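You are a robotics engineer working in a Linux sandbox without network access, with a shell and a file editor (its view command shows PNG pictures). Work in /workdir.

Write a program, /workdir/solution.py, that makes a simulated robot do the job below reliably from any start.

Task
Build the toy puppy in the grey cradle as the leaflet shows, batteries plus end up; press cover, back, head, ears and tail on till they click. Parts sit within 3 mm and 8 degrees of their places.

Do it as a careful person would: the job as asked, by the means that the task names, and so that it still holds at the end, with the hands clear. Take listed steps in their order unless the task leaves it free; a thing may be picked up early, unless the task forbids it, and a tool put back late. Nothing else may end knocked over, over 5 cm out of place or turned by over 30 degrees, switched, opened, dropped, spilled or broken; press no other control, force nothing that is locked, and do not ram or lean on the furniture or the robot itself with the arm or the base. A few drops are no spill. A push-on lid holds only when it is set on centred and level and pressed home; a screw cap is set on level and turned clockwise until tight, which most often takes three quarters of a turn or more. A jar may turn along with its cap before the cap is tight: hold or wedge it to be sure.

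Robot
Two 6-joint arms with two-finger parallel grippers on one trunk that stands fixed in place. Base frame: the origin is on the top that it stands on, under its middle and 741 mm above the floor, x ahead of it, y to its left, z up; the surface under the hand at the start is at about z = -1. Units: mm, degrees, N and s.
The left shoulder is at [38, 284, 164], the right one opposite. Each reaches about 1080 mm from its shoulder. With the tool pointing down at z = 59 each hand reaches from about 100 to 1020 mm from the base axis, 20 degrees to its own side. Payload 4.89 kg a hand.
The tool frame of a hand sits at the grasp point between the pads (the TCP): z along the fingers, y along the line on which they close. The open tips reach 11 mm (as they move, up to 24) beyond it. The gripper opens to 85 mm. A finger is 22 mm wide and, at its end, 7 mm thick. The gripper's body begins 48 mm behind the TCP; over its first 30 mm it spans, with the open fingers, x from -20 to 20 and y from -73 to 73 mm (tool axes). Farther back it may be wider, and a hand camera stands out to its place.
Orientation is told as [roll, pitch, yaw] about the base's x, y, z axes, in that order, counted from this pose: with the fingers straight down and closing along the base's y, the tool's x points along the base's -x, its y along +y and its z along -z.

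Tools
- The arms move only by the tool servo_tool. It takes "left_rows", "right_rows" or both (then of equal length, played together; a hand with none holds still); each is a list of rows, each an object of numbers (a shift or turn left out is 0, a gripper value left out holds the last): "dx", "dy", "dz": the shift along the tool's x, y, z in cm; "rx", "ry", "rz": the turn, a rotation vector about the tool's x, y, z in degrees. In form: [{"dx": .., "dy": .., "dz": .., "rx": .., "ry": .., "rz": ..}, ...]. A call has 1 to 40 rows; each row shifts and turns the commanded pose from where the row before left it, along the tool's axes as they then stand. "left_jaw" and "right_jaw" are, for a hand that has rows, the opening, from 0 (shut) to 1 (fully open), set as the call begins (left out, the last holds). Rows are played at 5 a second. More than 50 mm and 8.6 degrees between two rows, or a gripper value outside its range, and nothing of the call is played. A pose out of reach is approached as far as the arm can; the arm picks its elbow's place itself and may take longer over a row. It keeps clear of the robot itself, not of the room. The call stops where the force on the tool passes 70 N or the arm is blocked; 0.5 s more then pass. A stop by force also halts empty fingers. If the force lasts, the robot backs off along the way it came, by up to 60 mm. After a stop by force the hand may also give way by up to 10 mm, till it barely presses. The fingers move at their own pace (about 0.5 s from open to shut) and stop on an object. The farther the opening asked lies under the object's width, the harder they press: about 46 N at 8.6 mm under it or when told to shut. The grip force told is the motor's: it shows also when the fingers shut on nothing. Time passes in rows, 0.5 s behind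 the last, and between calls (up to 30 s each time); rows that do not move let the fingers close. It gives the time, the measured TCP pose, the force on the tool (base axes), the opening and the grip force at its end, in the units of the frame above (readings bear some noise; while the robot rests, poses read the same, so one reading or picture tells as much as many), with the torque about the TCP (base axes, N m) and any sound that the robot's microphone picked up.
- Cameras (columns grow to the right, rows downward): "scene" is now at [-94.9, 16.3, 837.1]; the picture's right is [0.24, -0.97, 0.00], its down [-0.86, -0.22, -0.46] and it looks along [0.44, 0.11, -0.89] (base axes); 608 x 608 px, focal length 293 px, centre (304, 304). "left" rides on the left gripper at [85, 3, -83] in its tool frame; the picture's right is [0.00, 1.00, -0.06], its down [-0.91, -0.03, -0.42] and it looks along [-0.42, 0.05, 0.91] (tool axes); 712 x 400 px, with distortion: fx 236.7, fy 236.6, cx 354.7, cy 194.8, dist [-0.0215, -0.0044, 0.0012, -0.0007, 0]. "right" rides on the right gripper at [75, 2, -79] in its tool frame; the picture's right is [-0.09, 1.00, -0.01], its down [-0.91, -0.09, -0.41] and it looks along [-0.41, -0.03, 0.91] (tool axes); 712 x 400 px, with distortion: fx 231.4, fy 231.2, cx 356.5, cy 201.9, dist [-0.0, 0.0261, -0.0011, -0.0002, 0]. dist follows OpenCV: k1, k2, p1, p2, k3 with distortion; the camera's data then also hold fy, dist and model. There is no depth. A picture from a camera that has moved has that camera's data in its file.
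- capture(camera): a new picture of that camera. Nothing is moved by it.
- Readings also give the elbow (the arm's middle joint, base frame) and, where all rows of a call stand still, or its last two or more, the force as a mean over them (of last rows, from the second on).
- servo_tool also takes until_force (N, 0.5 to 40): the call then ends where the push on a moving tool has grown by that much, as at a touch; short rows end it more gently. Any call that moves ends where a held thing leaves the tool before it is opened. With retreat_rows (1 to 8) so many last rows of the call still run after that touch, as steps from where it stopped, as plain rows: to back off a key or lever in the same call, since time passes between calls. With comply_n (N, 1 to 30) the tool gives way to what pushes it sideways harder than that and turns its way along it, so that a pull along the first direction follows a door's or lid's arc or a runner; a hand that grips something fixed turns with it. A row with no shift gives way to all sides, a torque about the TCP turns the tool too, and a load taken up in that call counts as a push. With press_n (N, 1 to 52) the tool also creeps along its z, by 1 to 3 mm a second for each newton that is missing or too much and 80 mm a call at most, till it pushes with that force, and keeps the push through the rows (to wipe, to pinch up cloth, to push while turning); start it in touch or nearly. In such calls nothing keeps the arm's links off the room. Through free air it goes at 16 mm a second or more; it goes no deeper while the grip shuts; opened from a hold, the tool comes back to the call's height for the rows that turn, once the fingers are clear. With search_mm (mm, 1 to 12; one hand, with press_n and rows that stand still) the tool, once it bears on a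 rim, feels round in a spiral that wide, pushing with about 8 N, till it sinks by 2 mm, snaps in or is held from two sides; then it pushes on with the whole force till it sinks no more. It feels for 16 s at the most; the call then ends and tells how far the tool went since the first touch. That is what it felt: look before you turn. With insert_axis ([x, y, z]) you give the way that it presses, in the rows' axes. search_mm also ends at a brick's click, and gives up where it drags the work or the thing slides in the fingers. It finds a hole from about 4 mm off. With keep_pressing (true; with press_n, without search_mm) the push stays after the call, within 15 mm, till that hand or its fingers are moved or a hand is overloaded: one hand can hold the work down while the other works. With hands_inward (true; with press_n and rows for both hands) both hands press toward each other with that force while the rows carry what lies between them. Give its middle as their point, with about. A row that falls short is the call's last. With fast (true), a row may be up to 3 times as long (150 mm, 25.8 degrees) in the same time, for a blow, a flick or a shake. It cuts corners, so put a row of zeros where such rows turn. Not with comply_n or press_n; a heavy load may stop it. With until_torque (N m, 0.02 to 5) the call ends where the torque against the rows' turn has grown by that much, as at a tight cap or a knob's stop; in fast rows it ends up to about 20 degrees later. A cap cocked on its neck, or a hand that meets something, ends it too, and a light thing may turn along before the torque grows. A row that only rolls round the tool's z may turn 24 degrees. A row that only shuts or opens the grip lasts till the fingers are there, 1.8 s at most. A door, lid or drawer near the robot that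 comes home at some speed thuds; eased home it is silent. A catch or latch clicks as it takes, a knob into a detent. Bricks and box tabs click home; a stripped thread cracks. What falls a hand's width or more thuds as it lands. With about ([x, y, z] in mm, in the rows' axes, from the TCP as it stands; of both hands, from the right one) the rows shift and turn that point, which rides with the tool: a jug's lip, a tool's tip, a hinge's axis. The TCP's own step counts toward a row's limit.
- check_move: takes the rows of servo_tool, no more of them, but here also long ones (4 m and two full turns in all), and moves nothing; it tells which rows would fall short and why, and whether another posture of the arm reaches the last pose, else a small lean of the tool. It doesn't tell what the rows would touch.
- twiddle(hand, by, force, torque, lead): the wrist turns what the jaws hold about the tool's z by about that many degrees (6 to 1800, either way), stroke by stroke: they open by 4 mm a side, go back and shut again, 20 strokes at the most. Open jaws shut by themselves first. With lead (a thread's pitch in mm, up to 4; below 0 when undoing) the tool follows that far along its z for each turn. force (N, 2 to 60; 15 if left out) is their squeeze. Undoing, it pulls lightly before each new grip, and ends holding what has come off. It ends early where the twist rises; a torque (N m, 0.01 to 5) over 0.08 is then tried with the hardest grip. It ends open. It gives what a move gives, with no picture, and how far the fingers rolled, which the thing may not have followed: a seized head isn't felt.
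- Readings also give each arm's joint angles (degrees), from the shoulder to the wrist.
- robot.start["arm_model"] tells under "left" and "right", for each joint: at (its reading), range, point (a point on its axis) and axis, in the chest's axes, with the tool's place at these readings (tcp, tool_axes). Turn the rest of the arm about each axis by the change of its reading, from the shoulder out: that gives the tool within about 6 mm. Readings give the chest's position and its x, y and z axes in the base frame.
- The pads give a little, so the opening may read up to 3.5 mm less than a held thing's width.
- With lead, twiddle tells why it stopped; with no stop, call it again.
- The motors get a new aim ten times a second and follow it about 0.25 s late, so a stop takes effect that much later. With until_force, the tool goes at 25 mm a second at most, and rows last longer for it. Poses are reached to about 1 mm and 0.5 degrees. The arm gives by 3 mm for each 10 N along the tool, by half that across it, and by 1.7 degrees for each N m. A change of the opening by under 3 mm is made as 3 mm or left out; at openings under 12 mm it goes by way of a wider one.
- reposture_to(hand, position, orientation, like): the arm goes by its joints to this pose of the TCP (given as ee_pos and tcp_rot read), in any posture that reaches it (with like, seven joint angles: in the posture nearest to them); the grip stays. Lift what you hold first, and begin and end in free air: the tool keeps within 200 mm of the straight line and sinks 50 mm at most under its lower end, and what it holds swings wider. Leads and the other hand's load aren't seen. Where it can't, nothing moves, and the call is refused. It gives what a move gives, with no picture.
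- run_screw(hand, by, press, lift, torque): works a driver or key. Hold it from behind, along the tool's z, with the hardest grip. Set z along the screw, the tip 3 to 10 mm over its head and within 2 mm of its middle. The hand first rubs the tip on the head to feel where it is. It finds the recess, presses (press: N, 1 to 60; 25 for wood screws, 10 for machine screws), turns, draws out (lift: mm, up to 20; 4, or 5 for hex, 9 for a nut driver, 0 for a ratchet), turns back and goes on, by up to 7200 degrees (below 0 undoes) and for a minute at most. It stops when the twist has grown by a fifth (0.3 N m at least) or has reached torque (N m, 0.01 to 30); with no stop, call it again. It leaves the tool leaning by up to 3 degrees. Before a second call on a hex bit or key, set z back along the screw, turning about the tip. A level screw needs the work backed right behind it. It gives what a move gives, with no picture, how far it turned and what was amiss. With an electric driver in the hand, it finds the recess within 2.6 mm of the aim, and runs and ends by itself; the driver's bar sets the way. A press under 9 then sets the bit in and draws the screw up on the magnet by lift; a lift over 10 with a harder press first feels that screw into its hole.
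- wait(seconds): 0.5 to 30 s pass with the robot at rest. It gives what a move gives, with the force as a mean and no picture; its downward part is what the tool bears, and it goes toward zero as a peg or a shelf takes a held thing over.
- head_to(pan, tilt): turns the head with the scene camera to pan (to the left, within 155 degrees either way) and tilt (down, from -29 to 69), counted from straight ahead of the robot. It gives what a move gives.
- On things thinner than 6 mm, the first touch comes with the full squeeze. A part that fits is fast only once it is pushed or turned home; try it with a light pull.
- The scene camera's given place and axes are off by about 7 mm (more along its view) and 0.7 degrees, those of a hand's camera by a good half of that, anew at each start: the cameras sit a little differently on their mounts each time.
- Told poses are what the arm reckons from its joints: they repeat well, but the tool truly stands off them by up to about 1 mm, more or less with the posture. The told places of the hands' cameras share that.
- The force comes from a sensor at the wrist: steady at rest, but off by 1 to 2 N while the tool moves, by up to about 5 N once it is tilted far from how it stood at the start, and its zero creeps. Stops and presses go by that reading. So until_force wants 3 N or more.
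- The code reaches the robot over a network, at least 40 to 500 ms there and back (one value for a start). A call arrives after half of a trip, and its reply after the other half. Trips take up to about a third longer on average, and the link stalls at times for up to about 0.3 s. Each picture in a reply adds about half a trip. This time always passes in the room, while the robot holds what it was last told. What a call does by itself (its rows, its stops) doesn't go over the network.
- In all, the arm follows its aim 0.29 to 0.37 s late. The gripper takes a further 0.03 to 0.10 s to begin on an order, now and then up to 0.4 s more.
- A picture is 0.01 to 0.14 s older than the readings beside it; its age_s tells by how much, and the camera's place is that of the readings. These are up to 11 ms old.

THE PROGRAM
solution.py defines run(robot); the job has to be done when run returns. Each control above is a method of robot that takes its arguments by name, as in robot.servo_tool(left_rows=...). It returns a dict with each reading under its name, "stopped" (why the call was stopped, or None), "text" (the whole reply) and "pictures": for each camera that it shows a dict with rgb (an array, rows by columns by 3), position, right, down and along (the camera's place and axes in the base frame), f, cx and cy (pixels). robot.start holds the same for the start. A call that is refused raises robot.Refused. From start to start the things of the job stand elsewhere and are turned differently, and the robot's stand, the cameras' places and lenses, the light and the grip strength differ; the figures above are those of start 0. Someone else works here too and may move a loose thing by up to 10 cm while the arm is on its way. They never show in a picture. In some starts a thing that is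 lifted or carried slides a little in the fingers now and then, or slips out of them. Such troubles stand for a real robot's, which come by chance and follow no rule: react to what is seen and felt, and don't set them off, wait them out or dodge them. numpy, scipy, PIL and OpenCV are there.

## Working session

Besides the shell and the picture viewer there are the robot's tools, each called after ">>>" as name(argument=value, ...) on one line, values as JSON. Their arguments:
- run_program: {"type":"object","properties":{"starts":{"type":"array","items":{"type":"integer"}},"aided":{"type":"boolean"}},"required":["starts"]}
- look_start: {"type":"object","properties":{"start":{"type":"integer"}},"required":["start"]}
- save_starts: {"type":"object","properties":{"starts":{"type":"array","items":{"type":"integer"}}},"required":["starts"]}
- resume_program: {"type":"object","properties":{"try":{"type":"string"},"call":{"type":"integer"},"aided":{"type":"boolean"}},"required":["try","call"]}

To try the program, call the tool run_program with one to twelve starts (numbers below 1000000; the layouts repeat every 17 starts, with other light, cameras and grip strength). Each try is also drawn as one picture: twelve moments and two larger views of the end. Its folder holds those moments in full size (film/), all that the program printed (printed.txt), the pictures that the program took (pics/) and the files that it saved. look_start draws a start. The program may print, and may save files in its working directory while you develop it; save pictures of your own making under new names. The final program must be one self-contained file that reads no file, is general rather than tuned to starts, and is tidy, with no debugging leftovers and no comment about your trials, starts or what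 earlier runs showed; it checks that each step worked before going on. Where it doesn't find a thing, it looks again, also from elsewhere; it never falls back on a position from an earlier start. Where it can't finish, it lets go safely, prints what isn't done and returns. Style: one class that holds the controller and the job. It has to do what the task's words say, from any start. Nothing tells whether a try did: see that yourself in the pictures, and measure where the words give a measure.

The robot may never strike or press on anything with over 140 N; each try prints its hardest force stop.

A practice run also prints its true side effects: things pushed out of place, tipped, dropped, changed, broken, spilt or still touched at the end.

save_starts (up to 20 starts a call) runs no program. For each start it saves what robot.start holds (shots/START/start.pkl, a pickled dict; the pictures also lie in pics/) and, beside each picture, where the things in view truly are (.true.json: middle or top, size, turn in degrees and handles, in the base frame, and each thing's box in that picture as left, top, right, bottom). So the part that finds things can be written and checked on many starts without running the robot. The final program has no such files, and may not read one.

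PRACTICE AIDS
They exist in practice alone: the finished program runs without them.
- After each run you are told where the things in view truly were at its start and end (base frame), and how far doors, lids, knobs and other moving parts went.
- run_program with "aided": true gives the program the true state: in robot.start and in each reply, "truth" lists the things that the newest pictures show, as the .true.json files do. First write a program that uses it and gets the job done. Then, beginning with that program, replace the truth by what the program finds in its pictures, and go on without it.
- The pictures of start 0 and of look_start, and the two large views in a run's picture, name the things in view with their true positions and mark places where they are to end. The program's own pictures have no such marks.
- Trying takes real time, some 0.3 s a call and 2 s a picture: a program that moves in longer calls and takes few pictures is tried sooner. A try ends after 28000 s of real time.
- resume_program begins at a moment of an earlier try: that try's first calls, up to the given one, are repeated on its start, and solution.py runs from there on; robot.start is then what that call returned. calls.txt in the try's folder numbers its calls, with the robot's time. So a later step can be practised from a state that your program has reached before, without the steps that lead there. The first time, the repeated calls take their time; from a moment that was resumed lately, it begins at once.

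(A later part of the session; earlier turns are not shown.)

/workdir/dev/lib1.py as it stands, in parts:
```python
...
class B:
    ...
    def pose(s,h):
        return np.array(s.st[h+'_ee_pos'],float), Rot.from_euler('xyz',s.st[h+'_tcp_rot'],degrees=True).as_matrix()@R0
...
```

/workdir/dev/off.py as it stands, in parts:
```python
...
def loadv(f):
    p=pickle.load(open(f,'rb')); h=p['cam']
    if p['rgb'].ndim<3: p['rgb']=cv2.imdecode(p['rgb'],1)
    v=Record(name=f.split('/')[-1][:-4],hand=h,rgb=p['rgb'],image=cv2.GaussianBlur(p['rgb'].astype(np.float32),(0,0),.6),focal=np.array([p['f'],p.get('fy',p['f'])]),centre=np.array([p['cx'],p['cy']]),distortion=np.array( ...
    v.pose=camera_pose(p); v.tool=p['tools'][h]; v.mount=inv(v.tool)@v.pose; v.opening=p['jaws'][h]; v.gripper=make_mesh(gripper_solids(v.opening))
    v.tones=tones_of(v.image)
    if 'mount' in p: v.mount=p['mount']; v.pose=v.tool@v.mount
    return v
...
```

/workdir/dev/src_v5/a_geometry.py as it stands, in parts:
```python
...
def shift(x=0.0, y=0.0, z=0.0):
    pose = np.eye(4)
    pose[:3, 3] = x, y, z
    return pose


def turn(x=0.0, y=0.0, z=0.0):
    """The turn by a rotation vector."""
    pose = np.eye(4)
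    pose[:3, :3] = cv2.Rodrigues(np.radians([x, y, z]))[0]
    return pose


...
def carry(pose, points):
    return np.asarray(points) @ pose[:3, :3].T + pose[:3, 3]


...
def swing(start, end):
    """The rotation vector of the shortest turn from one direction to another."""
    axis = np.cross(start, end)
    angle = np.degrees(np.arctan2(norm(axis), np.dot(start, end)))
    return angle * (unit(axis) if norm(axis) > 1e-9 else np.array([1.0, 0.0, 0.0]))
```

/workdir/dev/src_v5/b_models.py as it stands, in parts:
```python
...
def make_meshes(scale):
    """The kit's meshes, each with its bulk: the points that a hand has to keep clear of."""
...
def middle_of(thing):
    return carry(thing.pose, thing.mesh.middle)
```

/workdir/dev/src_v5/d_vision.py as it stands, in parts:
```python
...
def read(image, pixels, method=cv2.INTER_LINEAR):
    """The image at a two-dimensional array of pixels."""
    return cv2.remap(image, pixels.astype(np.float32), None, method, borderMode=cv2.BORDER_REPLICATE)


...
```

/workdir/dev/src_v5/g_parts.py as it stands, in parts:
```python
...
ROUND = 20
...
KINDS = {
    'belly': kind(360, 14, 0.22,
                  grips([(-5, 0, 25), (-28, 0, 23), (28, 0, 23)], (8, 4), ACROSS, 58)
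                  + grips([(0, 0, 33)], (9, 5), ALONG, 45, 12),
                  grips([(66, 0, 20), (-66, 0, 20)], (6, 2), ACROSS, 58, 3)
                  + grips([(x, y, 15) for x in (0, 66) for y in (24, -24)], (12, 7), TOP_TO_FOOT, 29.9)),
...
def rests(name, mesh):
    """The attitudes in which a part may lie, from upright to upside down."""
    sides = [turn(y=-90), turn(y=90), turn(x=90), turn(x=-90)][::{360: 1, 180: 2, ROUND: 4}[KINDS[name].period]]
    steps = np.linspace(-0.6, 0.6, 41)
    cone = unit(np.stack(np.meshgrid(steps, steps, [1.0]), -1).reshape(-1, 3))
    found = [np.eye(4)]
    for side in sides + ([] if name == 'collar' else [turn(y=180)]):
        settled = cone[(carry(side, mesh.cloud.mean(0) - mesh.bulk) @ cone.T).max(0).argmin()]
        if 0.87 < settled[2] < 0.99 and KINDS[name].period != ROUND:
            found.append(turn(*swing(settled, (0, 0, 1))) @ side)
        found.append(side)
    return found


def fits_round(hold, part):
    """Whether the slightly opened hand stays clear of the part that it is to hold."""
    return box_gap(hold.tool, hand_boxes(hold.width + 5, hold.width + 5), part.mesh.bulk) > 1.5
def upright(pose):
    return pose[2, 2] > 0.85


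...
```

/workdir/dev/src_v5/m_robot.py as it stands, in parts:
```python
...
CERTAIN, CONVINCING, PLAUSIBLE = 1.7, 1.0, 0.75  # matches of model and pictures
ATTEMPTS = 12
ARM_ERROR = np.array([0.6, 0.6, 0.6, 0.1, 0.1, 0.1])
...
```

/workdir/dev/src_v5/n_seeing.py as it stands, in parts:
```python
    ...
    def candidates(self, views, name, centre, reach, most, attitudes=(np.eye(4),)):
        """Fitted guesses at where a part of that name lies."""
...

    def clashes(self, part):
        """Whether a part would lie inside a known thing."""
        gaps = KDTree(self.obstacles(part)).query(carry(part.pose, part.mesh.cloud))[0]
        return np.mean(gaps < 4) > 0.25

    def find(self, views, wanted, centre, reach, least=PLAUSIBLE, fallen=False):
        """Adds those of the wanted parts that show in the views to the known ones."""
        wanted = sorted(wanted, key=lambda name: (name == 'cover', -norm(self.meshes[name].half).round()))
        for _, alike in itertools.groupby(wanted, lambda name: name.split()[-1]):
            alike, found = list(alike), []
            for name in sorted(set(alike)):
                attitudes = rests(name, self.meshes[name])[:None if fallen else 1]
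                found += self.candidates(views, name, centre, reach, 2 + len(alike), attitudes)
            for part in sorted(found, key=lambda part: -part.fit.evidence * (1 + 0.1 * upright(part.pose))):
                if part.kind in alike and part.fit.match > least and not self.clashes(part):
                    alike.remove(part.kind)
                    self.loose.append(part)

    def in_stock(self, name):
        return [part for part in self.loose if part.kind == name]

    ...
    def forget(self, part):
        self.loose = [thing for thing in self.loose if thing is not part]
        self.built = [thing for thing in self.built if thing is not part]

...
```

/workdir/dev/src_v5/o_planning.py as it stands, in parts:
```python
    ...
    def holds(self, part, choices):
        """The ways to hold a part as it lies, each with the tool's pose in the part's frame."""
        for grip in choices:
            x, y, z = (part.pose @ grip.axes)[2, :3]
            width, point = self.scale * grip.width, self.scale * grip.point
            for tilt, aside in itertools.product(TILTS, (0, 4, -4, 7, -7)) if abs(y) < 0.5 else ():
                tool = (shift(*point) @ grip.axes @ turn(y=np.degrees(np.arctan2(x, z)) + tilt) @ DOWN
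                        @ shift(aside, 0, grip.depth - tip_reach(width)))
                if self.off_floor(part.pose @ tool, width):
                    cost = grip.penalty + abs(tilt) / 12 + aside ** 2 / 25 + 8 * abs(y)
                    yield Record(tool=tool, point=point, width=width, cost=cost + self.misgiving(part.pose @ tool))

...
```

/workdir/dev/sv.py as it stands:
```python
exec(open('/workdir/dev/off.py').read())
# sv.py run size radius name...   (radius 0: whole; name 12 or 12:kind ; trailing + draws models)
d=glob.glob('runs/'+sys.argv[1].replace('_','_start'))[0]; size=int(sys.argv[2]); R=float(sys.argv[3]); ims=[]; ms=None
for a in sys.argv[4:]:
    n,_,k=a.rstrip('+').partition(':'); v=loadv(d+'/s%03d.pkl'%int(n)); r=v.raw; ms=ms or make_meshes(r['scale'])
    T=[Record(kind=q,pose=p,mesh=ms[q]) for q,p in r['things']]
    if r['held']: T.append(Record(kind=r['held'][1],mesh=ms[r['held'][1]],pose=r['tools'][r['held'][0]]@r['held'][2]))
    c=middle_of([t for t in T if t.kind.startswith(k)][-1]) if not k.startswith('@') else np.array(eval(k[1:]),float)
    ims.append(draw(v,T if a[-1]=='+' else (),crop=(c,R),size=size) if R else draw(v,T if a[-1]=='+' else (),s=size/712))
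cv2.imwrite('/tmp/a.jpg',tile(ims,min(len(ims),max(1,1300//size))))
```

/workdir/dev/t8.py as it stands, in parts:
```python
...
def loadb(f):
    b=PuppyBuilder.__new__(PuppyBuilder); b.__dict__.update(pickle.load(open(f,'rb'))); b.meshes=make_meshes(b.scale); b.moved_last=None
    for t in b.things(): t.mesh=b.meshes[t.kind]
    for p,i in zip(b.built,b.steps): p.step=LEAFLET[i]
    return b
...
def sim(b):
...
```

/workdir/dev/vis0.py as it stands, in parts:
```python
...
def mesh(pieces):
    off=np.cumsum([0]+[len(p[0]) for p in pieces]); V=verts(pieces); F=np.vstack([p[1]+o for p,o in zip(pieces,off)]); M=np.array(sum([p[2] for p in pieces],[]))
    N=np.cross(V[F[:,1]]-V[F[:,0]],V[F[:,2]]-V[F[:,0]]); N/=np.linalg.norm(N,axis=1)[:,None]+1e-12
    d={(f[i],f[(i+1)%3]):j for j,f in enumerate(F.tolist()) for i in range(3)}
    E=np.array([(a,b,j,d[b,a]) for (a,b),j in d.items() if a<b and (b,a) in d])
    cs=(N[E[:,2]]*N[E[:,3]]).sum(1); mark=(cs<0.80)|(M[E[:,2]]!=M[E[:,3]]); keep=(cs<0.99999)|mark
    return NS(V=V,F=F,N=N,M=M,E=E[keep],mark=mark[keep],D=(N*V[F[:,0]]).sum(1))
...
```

```bash
cd /workdir && grep -v "^   #\|^   look\|^STATE" runs/039_start2004/log.txt | cut -c1-190 | head -64; tail -14 runs/039_start2004/log.txt | cut -c1-190
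```

```text
SURVEY [ 390. -372.  179.] ['back']
   cand back [([337.0, -366.0, 27.0], -0.1, 0.91), ([350.0, -374.0, 43.0], 1.0, 0.91), ([337.0, -366.0, 28.0], -0.1, 0.9)]
   cand head [([310.0, -308.0, 25.0], 1.0, 1.54), ([288.0, -298.0, 25.0], 1.0, 1.32), ([288.0, -298.0, 25.0], 1.0, 1.31)]
SURVEYED ['back'] [('hea', 0.63)]
NOTE true [([340.0, -367.0, 27.0], 120, None)]
NOTE found head [ 310. -308.   25.] up [0. 0. 1.] m 1.54
SURVEY [ 308. -408.   -5.] ['back']
   cand back [([336.0, -364.0, 26.0], -0.0, 0.93), ([344.0, -367.0, 41.0], -1.0, 0.81), ([344.0, -367.0, 41.0], -1.0, 0.81)]
SURVEY [ 336. -364.   26.] ['back']
   cand back [([363.0, -383.0, 35.0], 0.2, 0.84), ([364.0, -383.0, 36.0], 0.2, 0.78), ([335.0, -364.0, 28.0], 0.0, 0.77)]
SURVEYED ['back'] [('hea', 1.6)]
NOTE true [([340.0, -367.0, 27.0], 120, None)]
SURVEYED ['back'] [('hea', 1.61)]
NOTE true [([340.0, -367.0, 27.0], 120, None)]
SURVEY [278. 178.  -5.] ['back']
   cand back [([341.0, 42.0, 84.0], 0.0, 0.23), ([302.0, 43.0, 84.0], 0.0, 0.22), ([324.0, 42.0, 84.0], 0.0, 0.21)]
SURVEYED ['back'] [('tai', 1.98), ('col', 1.73), ('ear', 2.5), ('ear', 2.16)]
NOTE true [([340.0, -367.0, 27.0], 120, None)]
SURVEY [ 410. -302.    0.] ['back']
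   cand back [([338.0, -367.0, 24.0], -0.2, 1.03), ([338.0, -367.0, 24.0], -0.2, 1.01), ([349.0, -373.0, 42.0], 1.0, 0.93)]
SURVEY [ 338. -367.   24.] ['back']
   cand back [([341.0, -369.0, 31.0], -0.1, 0.94), ([364.0, -384.0, 32.0], 0.1, 0.88), ([364.0, -384.0, 32.0], 0.1, 0.87)]
SURVEYED ['back'] [('hea', 1.59)]
NOTE true [([340.0, -367.0, 27.0], 120, None)]
SURVEYED ['back'] [('hea', 1.71), ('rig', 1.51)]
NOTE true [([340.0, -367.0, 27.0], 120, None)]
SURVEY [ 410. -542.    0.] ['back']
   cand back [([347.0, -405.0, 25.0], -0.1, 0.66), ([346.0, -406.0, 26.0], -0.1, 0.62), ([316.0, -406.0, 31.0], 0.0, 0.61)]
SURVEYED ['back'] []
NOTE true [([340.0, -367.0, 27.0], 120, None)]
SURVEY [ 170. -302.    0.] ['back']
   cand back [([307.0, -305.0, 86.0], 0.1, 0.53), ([301.0, -359.0, 31.0], -0.1, 0.52), ([307.0, -302.0, 41.0], -1.0, 0.5)]
SURVEYED ['back'] [('hea', 1.58), ('lef', 1.7)]
NOTE true [([340.0, -367.0, 27.0], 120, None)]
SURVEY [ 170. -542.    0.] ['back']
   cand back [([303.0, -422.0, 86.0], 0.0, 0.68), ([303.0, -407.0, 82.0], -0.1, 0.61), ([309.0, -410.0, 85.0], -0.0, 0.54)]
SURVEYED ['back'] []
NOTE true [([340.0, -367.0, 27.0], 120, None)]
SURVEY [410. -62.   0.] ['back']
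   cand back [([326.0, -97.0, 91.0], -0.0, 0.41), ([340.0, -113.0, 87.0], 0.0, 0.34), ([338.0, -97.0, 87.0], 0.0, 0.31)]
SURVEYED ['back'] [('col', 1.9), ('gea', 1.42), ('rig', 1.68), ('rig', 1.57)]
NOTE true [([340.0, -367.0, 27.0], 120, None)]
SURVEY [170. -62.   0.] ['back']
   cand back [([267.0, -38.0, 87.0], -0.1, 0.32), ([255.0, -197.0, 46.0], -1.0, 0.3), ([268.0, -36.0, 89.0], -0.0, 0.29)]
SURVEYED ['back'] [('gea', 1.46), ('lef', 1.91), ('lef', 1.86), ('rig', 2.01)]
NOTE true [([340.0, -367.0, 27.0], 120, None)]
SURVEY [410. 178.   0.] ['back']
   cand back [([308.0, 40.0, 83.0], -0.0, 0.18), ([372.0, 46.0, 83.0], 0.0, 0.16), ([312.0, 43.0, 84.0], 0.0, 0.16)]
SURVEYED ['back'] [('tai', 2.07), ('col', 2.23)]
NOTE true [([340.0, -367.0, 27.0], 120, None)]
SURVEY [170. 178.   0.] ['back']
   cand back [([270.0, 43.0, 84.0], 0.0, 0.2), ([261.0, 44.0, 85.0], 0.0, 0.17), ([273.0, 45.0, 89.0], -0.1, 0.17)]
SURVEYED ['back'] [('tai', 1.84), ('ear', 2.63), ('ear', 2.6)]
NOTE true [([340.0, -367.0, 27.0], 120, None)]
SURVEY [410. 418.   0.] ['back']
   cand back [([527.0, 526.0, 41.0], 1.0, 1.06), ([478.0, 526.0, 41.0], 1.0, 1.06), ([485.0, 526.0, 41.0], 1.0, 1.02)]
SURVEY [478. 526.  41.] ['back']
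   cand back [([555.0, 538.0, 35.0], 1.0, 0.63), ([538.0, 550.0, 21.0], -0.0, 0.57), ([586.0, 547.0, 26.0], 0.1, 0.53)]
SURVEYED ['back'] []
NOTE true [([340.0, -367.0, 27.0], 120, None)]
SURVEYED ['back'] []
NOTE true [([340.0, -367.0, 27.0], 120, None)]
SURVEY [170. 418.   0.] ['back']
   cand back [([308.0, 549.0, 21.0], -0.0, 0.87), ([306.0, 549.0, 21.0], -0.0, 0.87), ([247.0, 549.0, 20.0], -0.0, 0.78)]
PLAN #572 t2073 cpu573 back [ 390.6 -401.6   28.1] [ 49.5 -93.7 -93.7] right cost 0.0 [ 0.  22.4 31.1] lean [-90.   0.] yaw 0.0  w 62.3 open 80.3
   #573 t2100 r 32 [ 364.8 -384.   105.5] lean [0. 0.] yaw -124.3 err [ 0.4 -0.8 -0.7] F [ 0.87 -0.22  0.46] w 76.0    
   look s228 right #574
   fit back s228 x [ 1.1  0.   0.   0.   0.  -0. ] m 0.98 
   fit head s228 x [-0.2  0.2  0.   0.   0.  -0.6] m 2.06 
   #575 t2102 r 1 [ 365.9 -384.   100.8] lean [0. 0.] yaw -124.3 err [-0.5  0.1  0.5] F [0.7 0.3 0.8] w 80.1    
   #576 t2106 r 11 [ 365.9 -384.    50.5] lean [0. 0.] yaw -124.3 err [0.1 0.3 0.2] F [1.1 0.1 1. ] w 80.1 {'until_force': 5}   
   look s229 right #577
   fit back s229 x [0.5 0.  0.  0.  0.  0.2] m 0.81 
   #578 t2108 r 4 [ 366.  -383.7   50.7] lean [ 0.2 -0.1] yaw -124.1 err [0.2 0.  0. ] F [0.24 0.09 1.83] w 27.5    
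   #579 t2110 r 1 [ 366.2 -383.7   50.7] lean [ 0.1 -0.3] yaw -124.2 err [ 0.   0.1 -0.5] F [ 0.47 -0.34  0.48] w 81.3    
TROUBLE #579 RuntimeError('the fingers did not close on it as they should')
   #580 t2111 r 2 [ 366.2 -383.6   60.2] lean [ 0.1 -0.2] yaw -124.2 err [-0.4  0.   0.3] F [ 0.9  0.  -0.9] w 81.3    
   #581 t2116 r 20 [ 400. -560.  360.] lean [0. 0.] yaw 0.0 err [ 0.1 -0.4 -0.9] F [ 0.01  0.31 -0.37] w 81.3    
```

```bash
cd /workdir && cat > dev/t20.py <<'P'
exec(open('/workdir/dev/off.py').read())
from scipy.spatial import ConvexHull
ms=make_meshes(1.0)
for k in KINDS:
    m=ms[k]; print(k,'rests',[(r[2,:3].round(2)+0).tolist() for r in rests(k,m)])
    H=ConvexHull(m.corners); c=m.cloud.mean(0)
    # local minima of COM height over directions, with basin share
    n=4000; i=np.arange(n)+.5; z=1-2*i/n; ph=np.pi*(1+5**.5)*i; D=np.c_[np.sqrt(1-z*z)*np.cos(ph),np.sqrt(1-z*z)*np.sin(ph),z]
    N=-H.equations[:,:3]; D=np.vstack([D,N]); h=((c-m.corners[H.vertices])@D.T).max(0)
    nb=KDTree(D).query_ball_point(D,0.12); nxt=np.array([q[np.argmin(h[q])] for q in nb]); 
    for _ in range(10): nxt=nxt[nxt]
    cnt=Counter(nxt[:n]); print('    stable',[((D[j].round(2)+0).tolist(),round(float(h[j])),round(100*v/n)) for j,v in cnt.most_common(12) if v/n>0.008])
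P
python3 dev/t20.py; python3 dev/sv.py 039_2004 320 130 "000:@340,-367,27" "001:@340,-367,27" "002:@340,-367,27" "003:@340,-367,27" 2>&1 | tail -1 || true; ls runs/039_start2004/*.pkl | head -2; cat dev/src/f_finding.py
```

```text
belly rests [[0.0, 0.0, 1.0], [1.0, 0.0, 0.0], [-1.0, 0.0, 0.0], [0.0, 1.0, 0.0], [0.0, -1.0, 0.0], [0.0, -0.21, -0.98], [0.0, 0.0, -1.0]]
    stable [([0.0, 0.0, 1.0], 13, 30), ([0.0, 0.22, -0.98], 28, 12), ([0.0, -0.22, -0.98], 28, 11), ([0.0, -1.0, 0.0], 29, 8), ([0.0, 1.0, 0.0], 29, 6), ([0.0, 0.0, -1.0], 28, 5), ([0.0, 0.87, -0.49], 34, 5), ([0.0, -0.9, 0.43], 32, 4), ([0.0, -0.87, -0.49], 33, 4), ([-0.01, 0.88, 0.47], 32, 3), ([0.0, -0.93, -0.37], 33, 2), ([0.0, 0.81, 0.58], 31, 2)]
gearbox rests [[0.0, 0.0, 1.0], [1.0, 0.0, 0.0], [-1.0, 0.0, 0.0], [0.0, 1.0, 0.0], [0.0, -1.0, 0.0], [0.0, 0.0, -1.0]]
    stable [([0.06, 1.0, 0.02], 16, 38), ([0.1, -0.99, 0.04], 21, 19), ([0.0, -0.98, 0.17], 21, 16), ([-0.15, 0.0, -0.99], 35, 11), ([0.0, 0.0, 1.0], 41, 5), ([-0.33, 0.0, 0.94], 41, 3), ([-0.83, 0.0, 0.55], 47, 2), ([0.98, 0.0, 0.18], 55, 2), ([0.99, 0.0, -0.14], 55, 2), ([-0.98, 0.0, -0.21], 50, 1)]
battery rests [[0.0, 0.0, 1.0], [1.0, 0.0, 0.0], [0.0, 0.0, -1.0]]
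    stable [([0.89, -0.45, 0.0], 7, 6), ([0.89, 0.45, 0.0], 7, 6), ([0.45, -0.89, 0.0], 7, 6), ([0.16, -0.99, 0.0], 7, 5), ([-0.71, -0.71, 0.0], 7, 5), ([-0.16, 0.99, 0.0], 7, 5), ([0.99, -0.16, 0.0], 7, 5), ([-0.89, 0.45, 0.0], 7, 4), ([0.71, 0.71, 0.0], 7, 4), ([-0.45, 0.89, 0.0], 7, 4), ([-0.89, -0.45, 0.0], 7, 4), ([0.45, 0.89, 0.0], 7, 4)]
cover rests [[0.0, 0.0, 1.0], [1.0, 0.0, 0.0], [0.0, 1.0, 0.0], [0.0, 0.0, -1.0]]
    stable [([0.0, 0.0, -1.0], 8, 26), ([0.0, 0.0, 1.0], 11, 22), ([1.0, 0.0, 0.0], 12, 17), ([-1.0, 0.0, 0.0], 11, 16), ([0.0, -1.0, 0.0], 20, 6), ([0.0, 1.0, 0.0], 20, 5), ([0.86, 0.01, -0.5], 14, 2), ([-0.94, 0.0, -0.35], 14, 2), ([-0.84, 0.0, -0.54], 14, 1), ([-0.83, 0.01, 0.56], 16, 1), ([0.8, 0.0, 0.6], 16, 1)]
left leg rests [[0.0, 0.0, 1.0], [1.0, 0.0, 0.0], [-1.0, 0.0, 0.0], [0.0, 1.0, 0.0], [0.0, -1.0, 0.0], [0.0, 0.0, -1.0]]
    stable [([0.01, -1.0, -0.08], 10, 27), ([0.0, 1.0, 0.01], 11, 25), ([0.71, 0.71, 0.01], 14, 8), ([1.0, 0.0, 0.05], 15, 6), ([-0.99, 0.0, -0.13], 17, 5), ([-0.96, -0.26, -0.12], 17, 4), ([-0.96, 0.26, -0.12], 17, 4), ([0.0, 0.0, 1.0], 36, 4), ([0.96, 0.26, 0.05], 16, 3), ([0.96, -0.26, 0.05], 16, 3), ([-0.87, -0.48, -0.11], 17, 3), ([0.37, 0.93, 0.04], 13, 3)]
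right leg rests [[0.0, 0.0, 1.0], [1.0, 0.0, 0.0], [-1.0, 0.0, 0.0], [0.0, 1.0, 0.0], [0.0, -1.0, 0.0], [0.0, 0.0, -1.0]]
    stable [([0.01, 1.0, -0.08], 10, 24), ([-0.37, 0.93, -0.08], 13, 9), ([0.0, -1.0, 0.01], 11, 8), ([0.28, -0.96, 0.03], 12, 6), ([-0.37, -0.93, -0.03], 13, 6), ([1.0, 0.0, 0.05], 15, 5), ([0.71, -0.71, 0.01], 14, 5), ([-0.99, 0.0, -0.13], 17, 4), ([-0.96, -0.26, -0.12], 17, 4), ([-0.96, 0.26, -0.12], 17, 4), ([0.96, -0.26, 0.05], 16, 4), ([-0.7, -0.71, -0.11], 14, 4)]
back rests [[0.0, 0.0, 1.0], [1.0, 0.0, 0.0], [-1.0, 0.0, 0.0], [0.0, 1.0, 0.0], [0.0, -1.0, 0.0], [0.0, 0.0, -1.0]]
    stable [([0.0, 0.0, 1.0], 30, 22), ([0.0, -0.86, -0.51], 35, 15), ([0.0, 1.0, 0.0], 29, 13), ([0.0, 0.86, -0.51], 35, 12), ([0.0, -1.0, 0.0], 29, 10), ([0.0, 0.97, -0.22], 32, 5), ([0.0, -0.9, 0.43], 39, 4), ([0.0, -0.97, -0.22], 32, 3), ([0.12, 0.0, -0.99], 48, 2), ([-1.0, 0.0, 0.0], 85, 2), ([0.0, 0.81, 0.58], 41, 2), ([1.0, 0.0, 0.0], 85, 2)]
tail rests [[0.0, 0.0, 1.0], [1.0, 0.0, 0.0], [-1.0, 0.0, 0.0], [0.18, 0.98, -0.06], [0.0, 1.0, 0.0], [0.18, -0.98, -0.06], [0.0, -1.0, 0.0], [0.0, 0.0, -1.0]]
    stable [([-0.15, 0.98, -0.14], 8, 12), ([0.16, -0.99, -0.06], 8, 6), ([0.39, 0.92, -0.02], 8, 6), ([-0.15, -0.98, -0.14], 8, 5), ([0.98, 0.15, 0.14], 9, 5), ([-0.86, -0.44, -0.26], 9, 5), ([0.16, 0.99, -0.06], 8, 5), ([0.0, 0.0, 1.0], 19, 5), ([-0.95, 0.15, -0.27], 9, 5), ([-0.86, 0.44, -0.26], 9, 5), ([0.98, -0.15, 0.14], 9, 5), ([-0.95, -0.15, -0.27], 9, 4)]
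collar rests [[0.0, 0.0, 1.0], [1.0, 0.0, 0.0]]
    stable [([0.0, 0.0, 1.0], 5, 36), ([0.0, 0.0, -1.0], 5, 36), ([-0.33, 0.94, 0.0], 17, 1), ([0.71, 0.71, 0.0], 17, 1), ([-0.71, -0.71, 0.0], 17, 1), ([0.11, -0.99, 0.0], 17, 1), ([-0.71, 0.71, 0.0], 17, 1), ([-0.11, 0.99, 0.0], 17, 1), ([-0.99, 0.11, 0.0], 17, 1), ([0.53, 0.85, 0.0], 17, 1), ([-0.99, -0.11, 0.0], 17, 1), ([-0.33, -0.94, 0.0], 17, 1)]
head rests [[0.0, 0.0, 1.0], [1.0, 0.0, 0.0], [-1.0, 0.0, 0.0], [-0.36, 0.93, 0.06], [0.0, 1.0, 0.0], [-0.36, -0.93, 0.06], [0.0, -1.0, 0.0], [-0.31, 0.0, -0.95], [0.0, 0.0, -1.0]]
    stable [([0.0, 0.0, 1.0], 23, 20), ([-0.37, -0.93, 0.05], 26, 19), ([-0.3, 0.0, -0.95], 25, 14), ([-0.6, 0.01, -0.8], 25, 12), ([-0.37, 0.93, 0.05], 26, 11), ([-0.13, 0.99, 0.06], 26, 10), ([1.0, 0.02, -0.04], 35, 4), ([-0.29, 0.71, 0.64], 28, 4), ([-0.29, -0.71, 0.64], 28, 3), ([0.96, 0.02, -0.28], 36, 1), ([0.97, 0.02, 0.25], 36, 1)]
ear rests [[0.0, 0.0, 1.0], [1.0, 0.0, 0.0], [0.0, 1.0, 0.0], [0.0, 0.0, -1.0]]
    stable [([-0.99, 0.01, -0.1], 6, 36), ([0.99, 0.01, -0.1], 6, 36), ([0.0, 0.0, 1.0], 12, 8), ([0.03, 0.99, -0.1], 10, 4), ([0.03, -0.99, -0.1], 10, 4), ([-0.25, 0.96, -0.11], 10, 3), ([0.25, -0.96, -0.11], 10, 3), ([-0.25, -0.96, -0.11], 10, 3), ([0.25, 0.96, -0.11], 10, 3)]
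FileNotFoundError: [Errno 2] No such file or directory: 'runs/039_start2004/s000.pkl'
runs/039_start2004/s092.pkl
runs/039_start2004/s093.pkl
# ------------------------------------------------------------------------ finding parts

TONES = {  # least and greatest brightness, redness, yellowness; all logarithmic
    'tan': (3.7, 5.7, 0.21, 0.5), 'orange': (3.7, 5.5, 0.34, 0.7), 'cream': (4.2, 5.7, 0.08, 0.17),
    'brown': (2.8, 4.6, 0.4, 0.5), 'red': (3.2, 4.9, 1.05, 0.58), 'green': (2.6, 4.4, -0.45, 0.11),
    'yellow': (3.4, 5.2, 0.14, 0.58), 'metal': (4.2, 5.7, 0.03, 0.06), 'pink': (3.7, 5.2, 0.5, 0.38),
    'black': (2.0, 4.2, 0.04, 0.08), 'grey': (4.4, 5.5, 0.0, 0.001), 'white': (4.4, 5.7, 0.02, 0.04)}
CRADLE_TONE = 4.65, -0.05, -0.04


def tones_of(colours):
    return np.log(colours + 8) @ np.float32([[1 / 3, 1, 0.5], [1 / 3, -1, 0.5], [1 / 3, 0, -1]])


def likeness(tones, paints):
    """How well tones suit the named paints, from 0 to 1, in light or in shade."""
    least, most, red, yellow = np.float32([TONES[paint] for paint in paints]).reshape(-1, 4).T
    bright, redness, yellowness = np.moveaxis(tones, -1, 0)
    vivid = np.hypot(red, yellow)
    depth = np.clip((redness * red + yellowness * yellow) / vivid ** 2, 0.7, 1.5)
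    off = ((redness - depth * red) ** 2 + (yellowness - depth * yellow) ** 2) / (0.11 + 0.27 * vivid) ** 2
    return 1 / (1 + off + (bright - np.clip(bright, least, most)) ** 2 / 0.4) ** 2


def colour_votes(views, mesh, pose, offsets):
    """How well the contours of a mesh part its own colours from others, at each offset from a pose."""
    total, count = np.zeros(len(offsets)), 10
    for view in views:
        line = outline(view, mesh, inv(view.pose) @ pose, None, 50)
        points, normals = line.points[line.contour], line.normals[line.contour]
        if len(points):
            points = carry(inv(view.pose), carry(pose, points) + offsets[:, None])
            pixels = project(view, points)
            step = normals * (1 + 1.5 * view.focal[0] / points[..., 2:])
            inner, outer = read(view.tones, pixels - step), read(view.tones, pixels + step)
            contrast = (inner - outer) ** 2 @ np.float32([1, 9, 6])
            shown = in_frame(view, points, pixels)
            total += (shown * likeness(inner, line.paints[line.contour]) * contrast / (contrast + 0.15)).sum(1)
            count = count + shown.sum(1)
    return total / count


def surface_tones(view, mesh, others, seen):
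    """The tones and paints of the points that show of a mesh's surface."""
    kept = np.flatnonzero((mesh.normals[mesh.under] * unit(inv(seen)[:3, 3] - mesh.cloud)).sum(1) > 0.3)
    kept = kept[::1 + len(kept) // 300]
    points = carry(seen, mesh.cloud[kept])
    pixels = project(view, points)
    shown = in_frame(view, points, pixels)
    shown[shown] = unhidden(view, points[shown], [Record(mesh=mesh, pose=view.pose @ seen), *others])
    return read(view.tones, pixels[None])[0, shown], mesh.paints[mesh.under[kept[shown]]]


def guess_poses(views, mesh, rest, places, turns, most):
    """The most promising poses of a mesh that rests in the given way on one of the places."""
    rest = standing(mesh, rest)
    skin = carry(rest, mesh.cloud - 2 * mesh.normals[mesh.under])
    core = np.argsort(norm(skin[:, :2], axis=1))[:96:6]
    promise = sum(likeness(read(view.tones, project(view, carry(inv(view.pose), places[:, None] + skin[core]))),
                           mesh.paints[mesh.under[core]]).sum(1) for view in views)
    places = places[promise >= 0.4 * promise.max()]
    blocks = np.unique((places - places.min(0)) // 90, axis=0, return_inverse=True)[1].ravel()
    votes = np.zeros((len(turns), len(places)))
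    for block, (i, yaw) in itertools.product(set(blocks), enumerate(turns)):
        middle = places[blocks == block].mean(0)
        votes[i, blocks == block] = colour_votes(views, mesh, shift(*middle) @ turn(z=yaw) @ rest,
                                                 places[blocks == block] - middle)
    poses = []
    for _ in range(most):
        near = norm(places - places[votes.max(0).argmax()], axis=1) < 6 + mesh.half[0] / 2
        local, votes = votes * near, votes * ~near
        least = 0.7 * local.max()
        for _ in range(3):
            i, j = np.unravel_index(local.argmax(), local.shape)
            if local[i, j] > least:
                poses.append(shift(*places[j]) @ turn(z=turns[i]) @ rest)
            local[abs(wrap(turns - turns[i])) < 50] = 0
    return poses
```

```bash
cd /workdir && python3 - <<'P'
def sub(f,a,b):
    s=open(f).read(); assert s.count(a)==1,(f,a,s.count(a)); open(f,'w').write(s.replace(a,b))
f='dev/src/g_parts.py'
sub(f,'''    found = [np.eye(4)]
    for side in sides + ([] if name == 'collar' else [turn(y=180)]):
        settled = cone[(carry(side, mesh.cloud.mean(0) - mesh.bulk) @ cone.T).max(0).argmin()]
        if 0.87 < settled[2] < 0.99 and KINDS[name].period != ROUND:
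            found.append(turn(*swing(settled, (0, 0, 1))) @ side)
        found.append(side)
    return found
''','''    found = [np.eye(4)]
    for side in sides + ([] if name == 'collar' else [turn(x=145), turn(x=-145), turn(y=180)]):
        lowest = cone[(carry(side, mesh.cloud.mean(0) - mesh.bulk) @ cone.T).max(0).argmin()]
        settled = turn(*swing(lowest, (0, 0, 1))) @ side
        if (0.87 < lowest[2] < 0.99 and KINDS[name].period != ROUND
                and all(rest[2] @ settled[2] < 0.99 for rest in found)):
            found.append(settled)
        if abs(side[2]).max() > 0.99:
            found.append(side)
    return found
''')
sub('dev/src/o_planning.py','if abs(y) < 0.5 else ():','if abs(y) < 0.58 else ():')
sub('dev/src/m_robot.py','ATTEMPTS = 12','ATTEMPTS = 16')
P
python3 dev/t20.py | grep rests; cat dev/t14.py
```

```text
belly rests [[0.0, 0.0, 1.0], [1.0, 0.0, 0.0], [-1.0, 0.0, 0.0], [0.0, 1.0, 0.0], [0.0, -1.0, 0.0], [0.0, 0.21, -0.98], [0.0, -0.21, -0.98], [0.0, 0.0, -1.0]]
gearbox rests [[0.0, 0.0, 1.0], [1.0, 0.0, 0.0], [-1.0, 0.0, 0.0], [0.0, 1.0, 0.0], [0.0, -1.0, 0.0], [0.0, 0.0, -1.0]]
battery rests [[0.0, 0.0, 1.0], [1.0, 0.0, 0.0], [0.0, 0.0, -1.0]]
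cover rests [[0.0, 0.0, 1.0], [1.0, 0.0, 0.0], [0.0, 1.0, 0.0], [0.0, 0.0, -1.0]]
left leg rests [[0.0, 0.0, 1.0], [1.0, 0.0, 0.0], [-1.0, 0.0, 0.0], [0.0, 1.0, 0.0], [0.0, -1.0, 0.0], [0.0, 0.0, -1.0]]
right leg rests [[0.0, 0.0, 1.0], [1.0, 0.0, 0.0], [-1.0, 0.0, 0.0], [0.0, 1.0, 0.0], [0.0, -1.0, 0.0], [0.0, 0.0, -1.0]]
back rests [[0.0, 0.0, 1.0], [1.0, 0.0, 0.0], [-1.0, 0.0, 0.0], [0.0, 1.0, 0.0], [0.0, -1.0, 0.0], [0.0, 0.0, -1.0]]
tail rests [[0.0, 0.0, 1.0], [1.0, 0.0, 0.0], [-1.0, 0.0, 0.0], [0.18, 0.98, -0.06], [0.0, 1.0, 0.0], [0.18, -0.98, -0.06], [0.0, -1.0, 0.0], [0.0, 0.0, -1.0]]
collar rests [[0.0, 0.0, 1.0], [1.0, 0.0, 0.0]]
head rests [[0.0, 0.0, 1.0], [1.0, 0.0, 0.0], [-1.0, 0.0, 0.0], [-0.36, 0.93, 0.06], [0.0, 1.0, 0.0], [-0.36, -0.93, 0.06], [0.0, -1.0, 0.0], [-0.31, 0.0, -0.95], [0.0, 0.0, -1.0]]
ear rests [[0.0, 0.0, 1.0], [1.0, 0.0, 0.0], [0.0, 1.0, 0.0], [0.0, 0.0, -1.0]]
__name__='x'
exec(open('/workdir/dev/t8.py').read())
L={}
for d in sorted(glob.glob('/workdir/runs/02[0-9]_*')):
    if glob.glob(d+'/state_*.pk') and int(first(d).split('_')[-1][:-3])<60: L[int(d.split('start')[-1])%17]=first(d)
def show():
  for k,f in sorted(L.items()):
    b=loadb(f); big=[p for p in b.loose if p.kind=='back'][0]
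    tr=sorted(b.trays,key=lambda t:norm((t.pose-big.pose)[:2,3]))
    print(k,'s%.2f'%b.scale,'cr',b.cradle.pose[:2,3].round(),round(heading(b.cradle.pose)),*['| %s %s %d'%(t.pose[:2,3].round(),t.half.round(),wrap(4*heading(t.pose))/4) for t in tr],'leaf',b.furniture[b.furniture[:,2]<b.table+10].mean(0)[:2].round(),len(b.loose))
def synth(seed):
  rng=np.random.default_rng(seed)
  while True:
    b=loadb(L[rng.integers(17)]); c=np.array([rng.uniform(270,338),rng.uniform(-138,138)])
    own=[min(range(2),key=lambda i:norm((b.trays[i].pose-p.pose)[:2,3])) for p in b.loose]
    M=shift(*c,b.cradle.pose[2,3])@turn(z=rng.uniform(83,97))@inv(b.cradle.pose); d=M[:3,3]
    b.furniture=b.furniture+[c[0]-b.cradle.pose[0,3],c[1]-b.cradle.pose[1,3],0]; b.cradle.pose=M@b.cradle.pose
    b.keep_out=np.vstack([spheres((*carry(b.cradle.pose, [(-60, 0, 135), (55, 0, 175)]), 35)), np.insert(b.furniture[::2], 3, 0, axis=1)])
    side=rng.choice([1,-1]); ok=True
    for i,t in enumerate(b.trays):
        P=shift(rng.uniform(215,385),c[1]+side*(1-2*i)*rng.uniform(255,345),t.pose[2,3])@turn(z=heading(t.pose)-wrap(4*heading(t.pose))/4+rng.normal()*17)
        for p,o in zip(b.loose,own):
            if o==i: p.pose=P@inv(t.pose)@p.pose
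        b.trays[i]=t=make_tray(P,t.half)
        ok&=np.hypot(t.rim[:,0]-60,abs(t.rim[:,1])-420).min()>95 and KDTree(carry(b.cradle.pose,b.cradle.mesh.bulk)).query(t.rim)[0].min()>8 and KDTree(b.furniture).query(t.rim)[0].min()>15
    if ok:
        for p in b.loose:
            if p.mesh.half[0]<40 or p.kind=='head':
                old=p.pose; p.pose=about(shift(*middle_of(p)),(0,0,0,0,0,rng.uniform(0,360)))@old
                if KDTree(b.obstacles(p)[:,:2]).query(carry(p.pose,p.mesh.bulk)[:,:2])[0].min()<8: p.pose=old
            elif rng.random()<.5: p.pose=about(shift(*middle_of(p)),(0,0,0,0,0,180))@p.pose
        return b
def main(a,n):
  for s in range(a,a+n):
    t0=time.time(); b=synth(s); head='%d cr%s %s'%(s,b.cradle.pose[:2,3].round(),[t.pose[:2,3].round().astype(int).tolist() for t in b.trays])
    out=sim(b); print(head,' '.join(w for w in out.replace('left ','l').replace('right ','r').split() if not ('/w' in w and float(w.split('/')[2].split('[')[0].rstrip('S'))<14)),round(time.time()-t0),flush=True)
```

```bash
cd /workdir && python3 - <<'P'
exec(open('/workdir/dev/off.py').read())
m=make_meshes(1.0)['back']; c=m.cloud.mean(0)
print([(a,round(float(carry(turn(x=a),c-m.bulk)[:,2].max()),1),round(float(carry(turn(x=a),c-m.corners)[:,2].max()),1)) for a in range(90,181,4)])
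P
cat dev/t8.py
```

```text
[(90, 29.1, 29.1), (94, 29.9, 29.9), (98, 30.8, 30.8), (102, 31.5, 31.5), (106, 32.5, 32.5), (110, 33.5, 33.5), (114, 34.3, 34.3), (118, 34.9, 34.9), (122, 35.5, 35.5), (126, 36.1, 36.1), (130, 38.7, 38.7), (134, 41.3, 41.3), (138, 43.7, 43.7), (142, 45.9, 45.9), (146, 47.8, 47.8), (150, 49.6, 49.6), (154, 51.0, 51.0), (158, 52.3, 52.3), (162, 53.3, 53.3), (166, 54.0, 54.0), (170, 54.4, 54.4), (174, 54.6, 54.6), (178, 54.5, 54.5)]
exec(open('/workdir/dev/off.py').read())
# planner and routes from the first saved state of runs
def loadb(f):
    b=PuppyBuilder.__new__(PuppyBuilder); b.__dict__.update(pickle.load(open(f,'rb'))); b.meshes=make_meshes(b.scale); b.moved_last=None
    for t in b.things(): t.mesh=b.meshes[t.kind]
    for p,i in zip(b.built,b.steps): p.step=LEAFLET[i]
    return b
def first(d): return min(glob.glob(d+'/state_*.pk'),key=lambda f:int(f.split('_')[-1][:-3]))
def sim(b):
    out=''
    for step in b.steps_left():
      if not any(p.kind==step.name for p in b.loose): continue
      for i in range(4):
        try: pl,direct=b.plan_step(step)
        except RuntimeError: out+=step.name+':NONE '; pl=Record(part=[p for p in b.loose if p.kind==step.name][0],target=b.seats(step)[0]); break
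        if pl.cost>4 or not direct: out+='%s%s:%s%d/w%.0f/%.0f%s '%('' if direct else 'ASIDE ',pl.part.kind[:3],pl.hand[0],round(np.degrees(np.arcsin(pl.hold.tool[2,0]))),pl.hold.width,pl.cost,'S'*pl.stow)
        h=pl.hand; b.aim={h:rest_pose(h),other(h):stow_poses(other(h))[-1] if pl.stow else rest_pose(other(h))}; T=pl.part.pose@pl.hold.tool
        b.readings={h+'_grip_width':pl.hold.width}
        if b.route(h,b.clear_above(T,b.own_boxes(h))) is None: out+='NOROUTE1-'+pl.part.kind+' '
        b.forget(pl.part); b.held=Record(hand=h,part=pl.part,pose=inv(pl.hold.tool)); b.aim[h]=b.clear_above(T,b.own_boxes(h))
        def gaps(R): return [load_gap(h,t,pl.part.mesh,b.held.pose,b.aim[other(h)]) for t in [b.aim[h]]+R]
        if pl.stow:
            G=b.clear_above(shift(340, 170 * HANDS[h], 60) @ DOWN, b.own_boxes(h))
            if b.route(h,G) is None:
                def play(h,path,*a,**k):
                    print(h,b.aim[h][:3,3],round(b.load_room(h,b.aim[h])),[(round(b.arm_gap(h,t)),round(b.load_room(h,t))) for t in path],path[-1][:3,3]); b.aim[h]=path[-1]; return True
                b.play=play; out+='NOROUTE2-'+pl.part.kind+' backoff %s %s '%(b.back_off(h),b.route(h,G) is not None)
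            b.aim={h:G,other(h):rest_pose(other(h))}
        R=b.route(h,b.clear_above(shift(z=30)@pl.target@pl.hold.tool,b.own_boxes(h)))
        if R is None: out+='NOROUTE3-'+pl.part.kind+' '
        elif min(gaps(R))<5: out+='gap-%s %.0f %.0f '%(pl.part.kind,gaps(R)[0],min(gaps(R)))
        b.held=None; b.loose.append(pl.part)
        if direct: break
        pl.part.pose=pl.target; out+=str(pl.target[:2,3].round())
      p=pl.part; b.forget(p); p.pose=pl.target; p.step=step; b.built.append(p)
    return out
if __name__=='__main__':
  for d in sys.argv[1:]:
    t0=time.time(); print(d[9:],sim(loadb(first(d))),round(time.time()-t0),flush=True)
```

```bash
cd /workdir && python3 dev/sv.py 039_2004 320 130 "092:@340,-367,27" "093:@340,-367,27" "094:@340,-367,27" "095:@340,-367,27"; grep -n "back" -A9 dev/src/b_models.py | head -50; grep -h "NOTE found \(back\|belly\|head\|gearbox\)" runs/*/log.txt | cut -c11-130 | sed 's/\[\([0-9.-]*, \)*[0-9.-]*\], //g' | sort | awk '{print $1,$NF}' | sort | uniq -c | tr '\n' ';'
```

```text
144:def back_solids():
145-    profile = (0, 0), (0, 45.2), (1.8, 53), (4.5, 57.5), (7.3, 60.5), (12.2, 62)
146-    return [loft([rounded(85 - e, 29, 11.6 - e / 2, z) * np.array([1, 1 - e / 29, 1])
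147-                  for e, z in profile], 'tan'),
148-            peg(55, 0, 7, 7, 62, 84, 2, 3), peg(-60, 0, 4, 4, 62, 70, 1.2, 2),
149-            *[disc(x, z, r, -29.1 - r / 100, 29.1 + r / 100, 'brown', 20)
150-              for x, z, r in ((-8, 26, 13), (-24, 33, 8), (22, 15, 6))]]
151-
152-
153-def tail_solids():
--
184:    'right leg': leg_solids(1), 'back': back_solids(), 'tail': tail_solids(),
185-    'collar': collar_solids(), 'head': head_solids(), 'ear': ear_solids()}
186-
187-
188-def make_mesh(solids, scale=1.0):
189-    """Joins solids into a mesh with its edges and a cloud of points on its surface."""
190-    firsts = np.cumsum([0] + [len(solid[0]) for solid in solids])
191-    corners = scale * np.vstack([solid[0] for solid in solids])
192-    faces = np.vstack([solid[1] + first for solid, first in zip(solids, firsts)])
193-    paints = np.array([paint for solid in solids for paint in solid[2]])
      1 back 0.84;      1 back 0.98;     14 back [(0)];      1 back [(6)];      8 back [(90)];      2 back [];      3 belly [(0)];      5 belly [(104)];      2 belly [(158)];      3 belly [(3)];      1 belly [(43)];      1 belly [(8)];      1 belly [(90)];      7 gearbox [(0)];      1 gearbox [(32)];      2 gearbox [(34)];      1 gearbox [(41)];      1 gearbox [(64)];      7 gearbox [(65)];     14 gearbox [(79)];      5 gearbox [(81)];      1 gearbox [(84)];      1 gearbox [(89)];      3 gearbox [(90)];      8 gearbox [(95)];      1 gearbox [];      1 head 1.54;     26 head [(0)];      2 head [(161)];      2 head [(85)];      1 head [(89)];      3 head [(90)];      1 head [(91)];
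```

View /tmp/a.jpg

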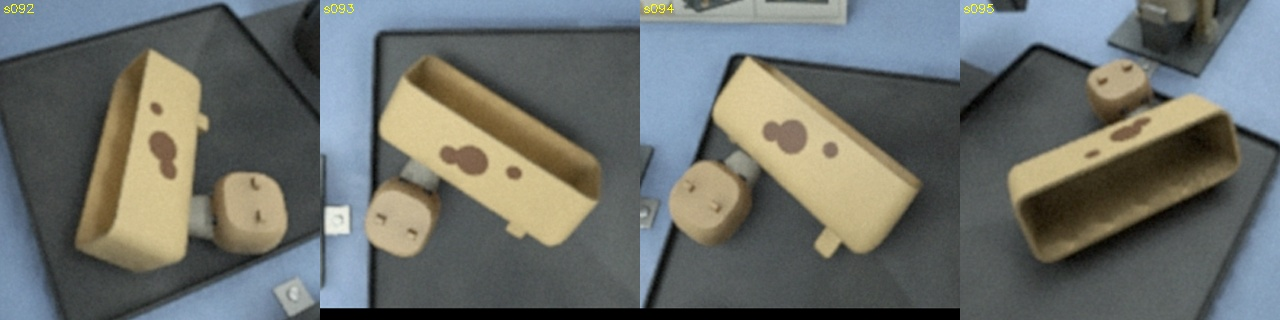

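```bash
cd /workdir && cp dev/src_v5/g_parts.py dev/src/g_parts.py && cat > dev/t21.py <<'P'
__name__='x'
exec(open('/workdir/dev/t8.py').read())
b=loadb('runs/038_start2004/state_275.pk'); b.forget(b.in_stock('back')[0]); b.forget(b.in_stock('head')[0])
V=[loadv('runs/039_start2004/s%03d.pkl'%i) for i in range(92,96)]
for v in V: v.tones=v.tones-b.cast[v.hand]
for roll in (90,110,120,130,140,150):
    t0=time.time(); c=b.candidates(V,'back',shift(390,-372,0),135,3,[turn(x=roll),turn(x=-roll)])
    print(roll,[(middle_of(p).round().tolist(),p.pose[2,:3].round(2).tolist(),round(float(p.fit.match),2),round(float(p.fit.evidence))) for p in sorted(c,key=lambda p:-p.fit.evidence)[:2]],round(time.time()-t0,1))
P
python3 dev/t21.py
```

```text
90 [([338.0, -366.0, 26.0], [-0.01, 1.0, -0.08], 0.95, 55), ([338.0, -366.0, 28.0], [0.04, -1.0, -0.09], 0.9, 45)] 6.2
110 [([341.0, -368.0, 27.0], [0.0, 0.87, -0.49], 2.26, 404), ([341.0, -368.0, 27.0], [-0.0, -0.87, -0.49], 1.86, 301)] 5.1
120 [([341.0, -368.0, 27.0], [0.0, 0.87, -0.5], 2.12, 369), ([341.0, -368.0, 27.0], [0.0, -0.87, -0.5], 1.74, 270)] 4.9
130 [([341.0, -368.0, 27.0], [0.0, 0.87, -0.49], 2.27, 406), ([341.0, -368.0, 27.0], [-0.0, -0.87, -0.49], 1.85, 299)] 4.7
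140 [([342.0, -369.0, 34.0], [0.0, 0.64, -0.77], 0.76, 15), ([342.0, -369.0, 34.0], [0.0, -0.64, -0.77], 0.76, 14)] 4.7
150 [([344.0, -367.0, 34.0], [-0.02, -0.54, -0.84], 0.8, 24), ([344.0, -367.0, 33.0], [0.05, 0.55, -0.83], 0.76, 14)] 4.3
```

```bash
cd /workdir && python3 - <<'P'
def sub(f,a,b):
    s=open(f).read(); assert s.count(a)==1,(f,a,s.count(a)); open(f,'w').write(s.replace(a,b))
f='dev/src/n_seeing.py'
sub(f,'''    def clashes(self, part):''','''    def propped(self, views, part):
        """Better guesses for a part that was found only with doubt, as it may lean on something."""
        tips = turn(x=30), turn(x=-30), turn(y=30), turn(y=-30)
        slants = [tip @ rest for rest in rests(part.kind, part.mesh) for tip in tips]
        guesses = self.candidates(views, part.kind, shift(*middle_of(part)), 30, 1, slants)
        return [guess for guess in guesses if guess.fit.match > 1.3 * max(CONVINCING, part.fit.match)]

    def clashes(self, part):''')
sub(f,'''            for part in sorted(found, key=lambda part: -part.fit.evidence * (1 + 0.1 * upright(part.pose))):
''','''            best = max(found, key=lambda part: part.fit.evidence, default=None)
            if fallen and best and 0.6 < best.fit.match < CERTAIN:
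                found += self.propped(views, best)
            for part in sorted(found, key=lambda part: -part.fit.evidence * (1 + 0.1 * upright(part.pose))):
''')
P
cat > dev/t21.py <<'P'
__name__='x'
exec(open('/workdir/dev/t8.py').read())
b=loadb('runs/038_start2004/state_275.pk'); back=b.in_stock('back')[0]; b.forget(back); b.forget(b.in_stock('head')[0])
V=[loadv('runs/039_start2004/s%03d.pkl'%i) for i in range(92,96)]
for v in V: v.tones=v.tones-b.cast[v.hand]
t0=time.time(); b.find(V,['back','head'],shift(390,-372,0),135,1.0,True); print([(p.kind,middle_of(p).round(),p.pose[2,:3].round(2),round(p.fit.match,2)) for p in b.loose[-2:]],time.time()-t0)
print(sim(b))
for yaw in (0,180):
    b=loadb('runs/038_start2004/state_275.pk'); b.in_stock('back')[0].pose=shift(415,411,b.table)@turn(z=yaw); b.loose=b.in_stock('back'); print(yaw,sim(b))
P
python3 dev/t21.py
```

```text
[('back', array([ 341., -368.,   27.]), array([ 0.  ,  0.87, -0.5 ]), np.float64(2.11)), ('head', array([ 310., -308.,   24.]), array([0., 0., 1.]), np.float64(1.79))] 42.39515256881714
ASIDE bac:l0/w62/38S [345. 183.]ASIDE bac:l65/w58/6 [405. 420.]ear:l0/w12/8 
0 
180 
```

```bash
cd /workdir; tail -125 runs/037_start2004/calls.txt | awk '{printf "%s%s:%d ", ($4=="capture"?"C":""),$1,$2}'; echo; ls runs/037_start2004/pics | grep png | sort -n | awk -F_ '$1>1110' | tr '\n' ' ' | sed 's/.png//g; s/_left/l/g; s/_right/r/g'
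```

```text
1013:4291 C1014:4292 1015:4294 1016:4297 C1017:4297 1018:4299 1019:4301 1020:4303 1021:4307 1022:4312 C1023:4312 1024:4317 C1025:4317 1026:4320 C1027:4321 1028:4325 C1029:4325 1030:4354 C1031:4355 1032:4360 C1033:4360 1034:4363 C1035:4363 1036:4369 C1037:4370 1038:4395 C1039:4396 1040:4400 C1041:4401 1042:4404 C1043:4404 1044:4409 C1045:4410 1046:4435 1047:4442 1048:4449 C1049:4449 1050:4451 1051:4454 C1052:4455 1053:4456 1054:4464 1055:4471 1056:4476 C1057:4477 1058:4482 C1059:4482 1060:4485 C1061:4485 1062:4490 C1063:4490 1064:4515 1065:4522 1066:4529 C1067:4529 1068:4531 1069:4534 C1070:4535 1071:4537 1072:4539 1073:4541 C1074:4542 1075:4552 1076:4559 1077:4563 C1078:4563 1079:4566 1080:4569 1081:4571 1082:4575 1083:4576 1084:4581 C1085:4581 1086:4586 C1087:4586 1088:4589 C1089:4590 1090:4594 C1091:4595 1092:4614 C1093:4614 1094:4615 1095:4619 C1096:4620 1097:4622 1098:4623 1099:4625 C1100:4626 1101:4634 C1102:4634 1103:4637 1104:4640 1105:4641 1106:4643 1107:4645 1108:4650 C1109:4650 1110:4655 C1111:4656 1112:4659 C1113:4659 1114:4664 C1115:4664 1116:4687 C1117:4688 1118:4689 1119:4693 C1120:4693 1121:4695 1122:4696 1123:4698 C1124:4698 1125:4705 1126:4709 1127:4713 1128:4717 1129:4722 1130:4724 1131:4733 1132:4742 1133:4743 1134:4745 1135:4747 1136:4749 1137:4753 
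1111r 1113r 1115r 1118r 1120r 1124l 1127l 1132r 1134r 1136r 1138r 1142l 1145l 1149l 1153l 1160l 1162l 1164l 1166l 1168l 1171l 1175l 1178l 1185l 1187l 1189l 1191l 1193l 1196l 1200l 
```

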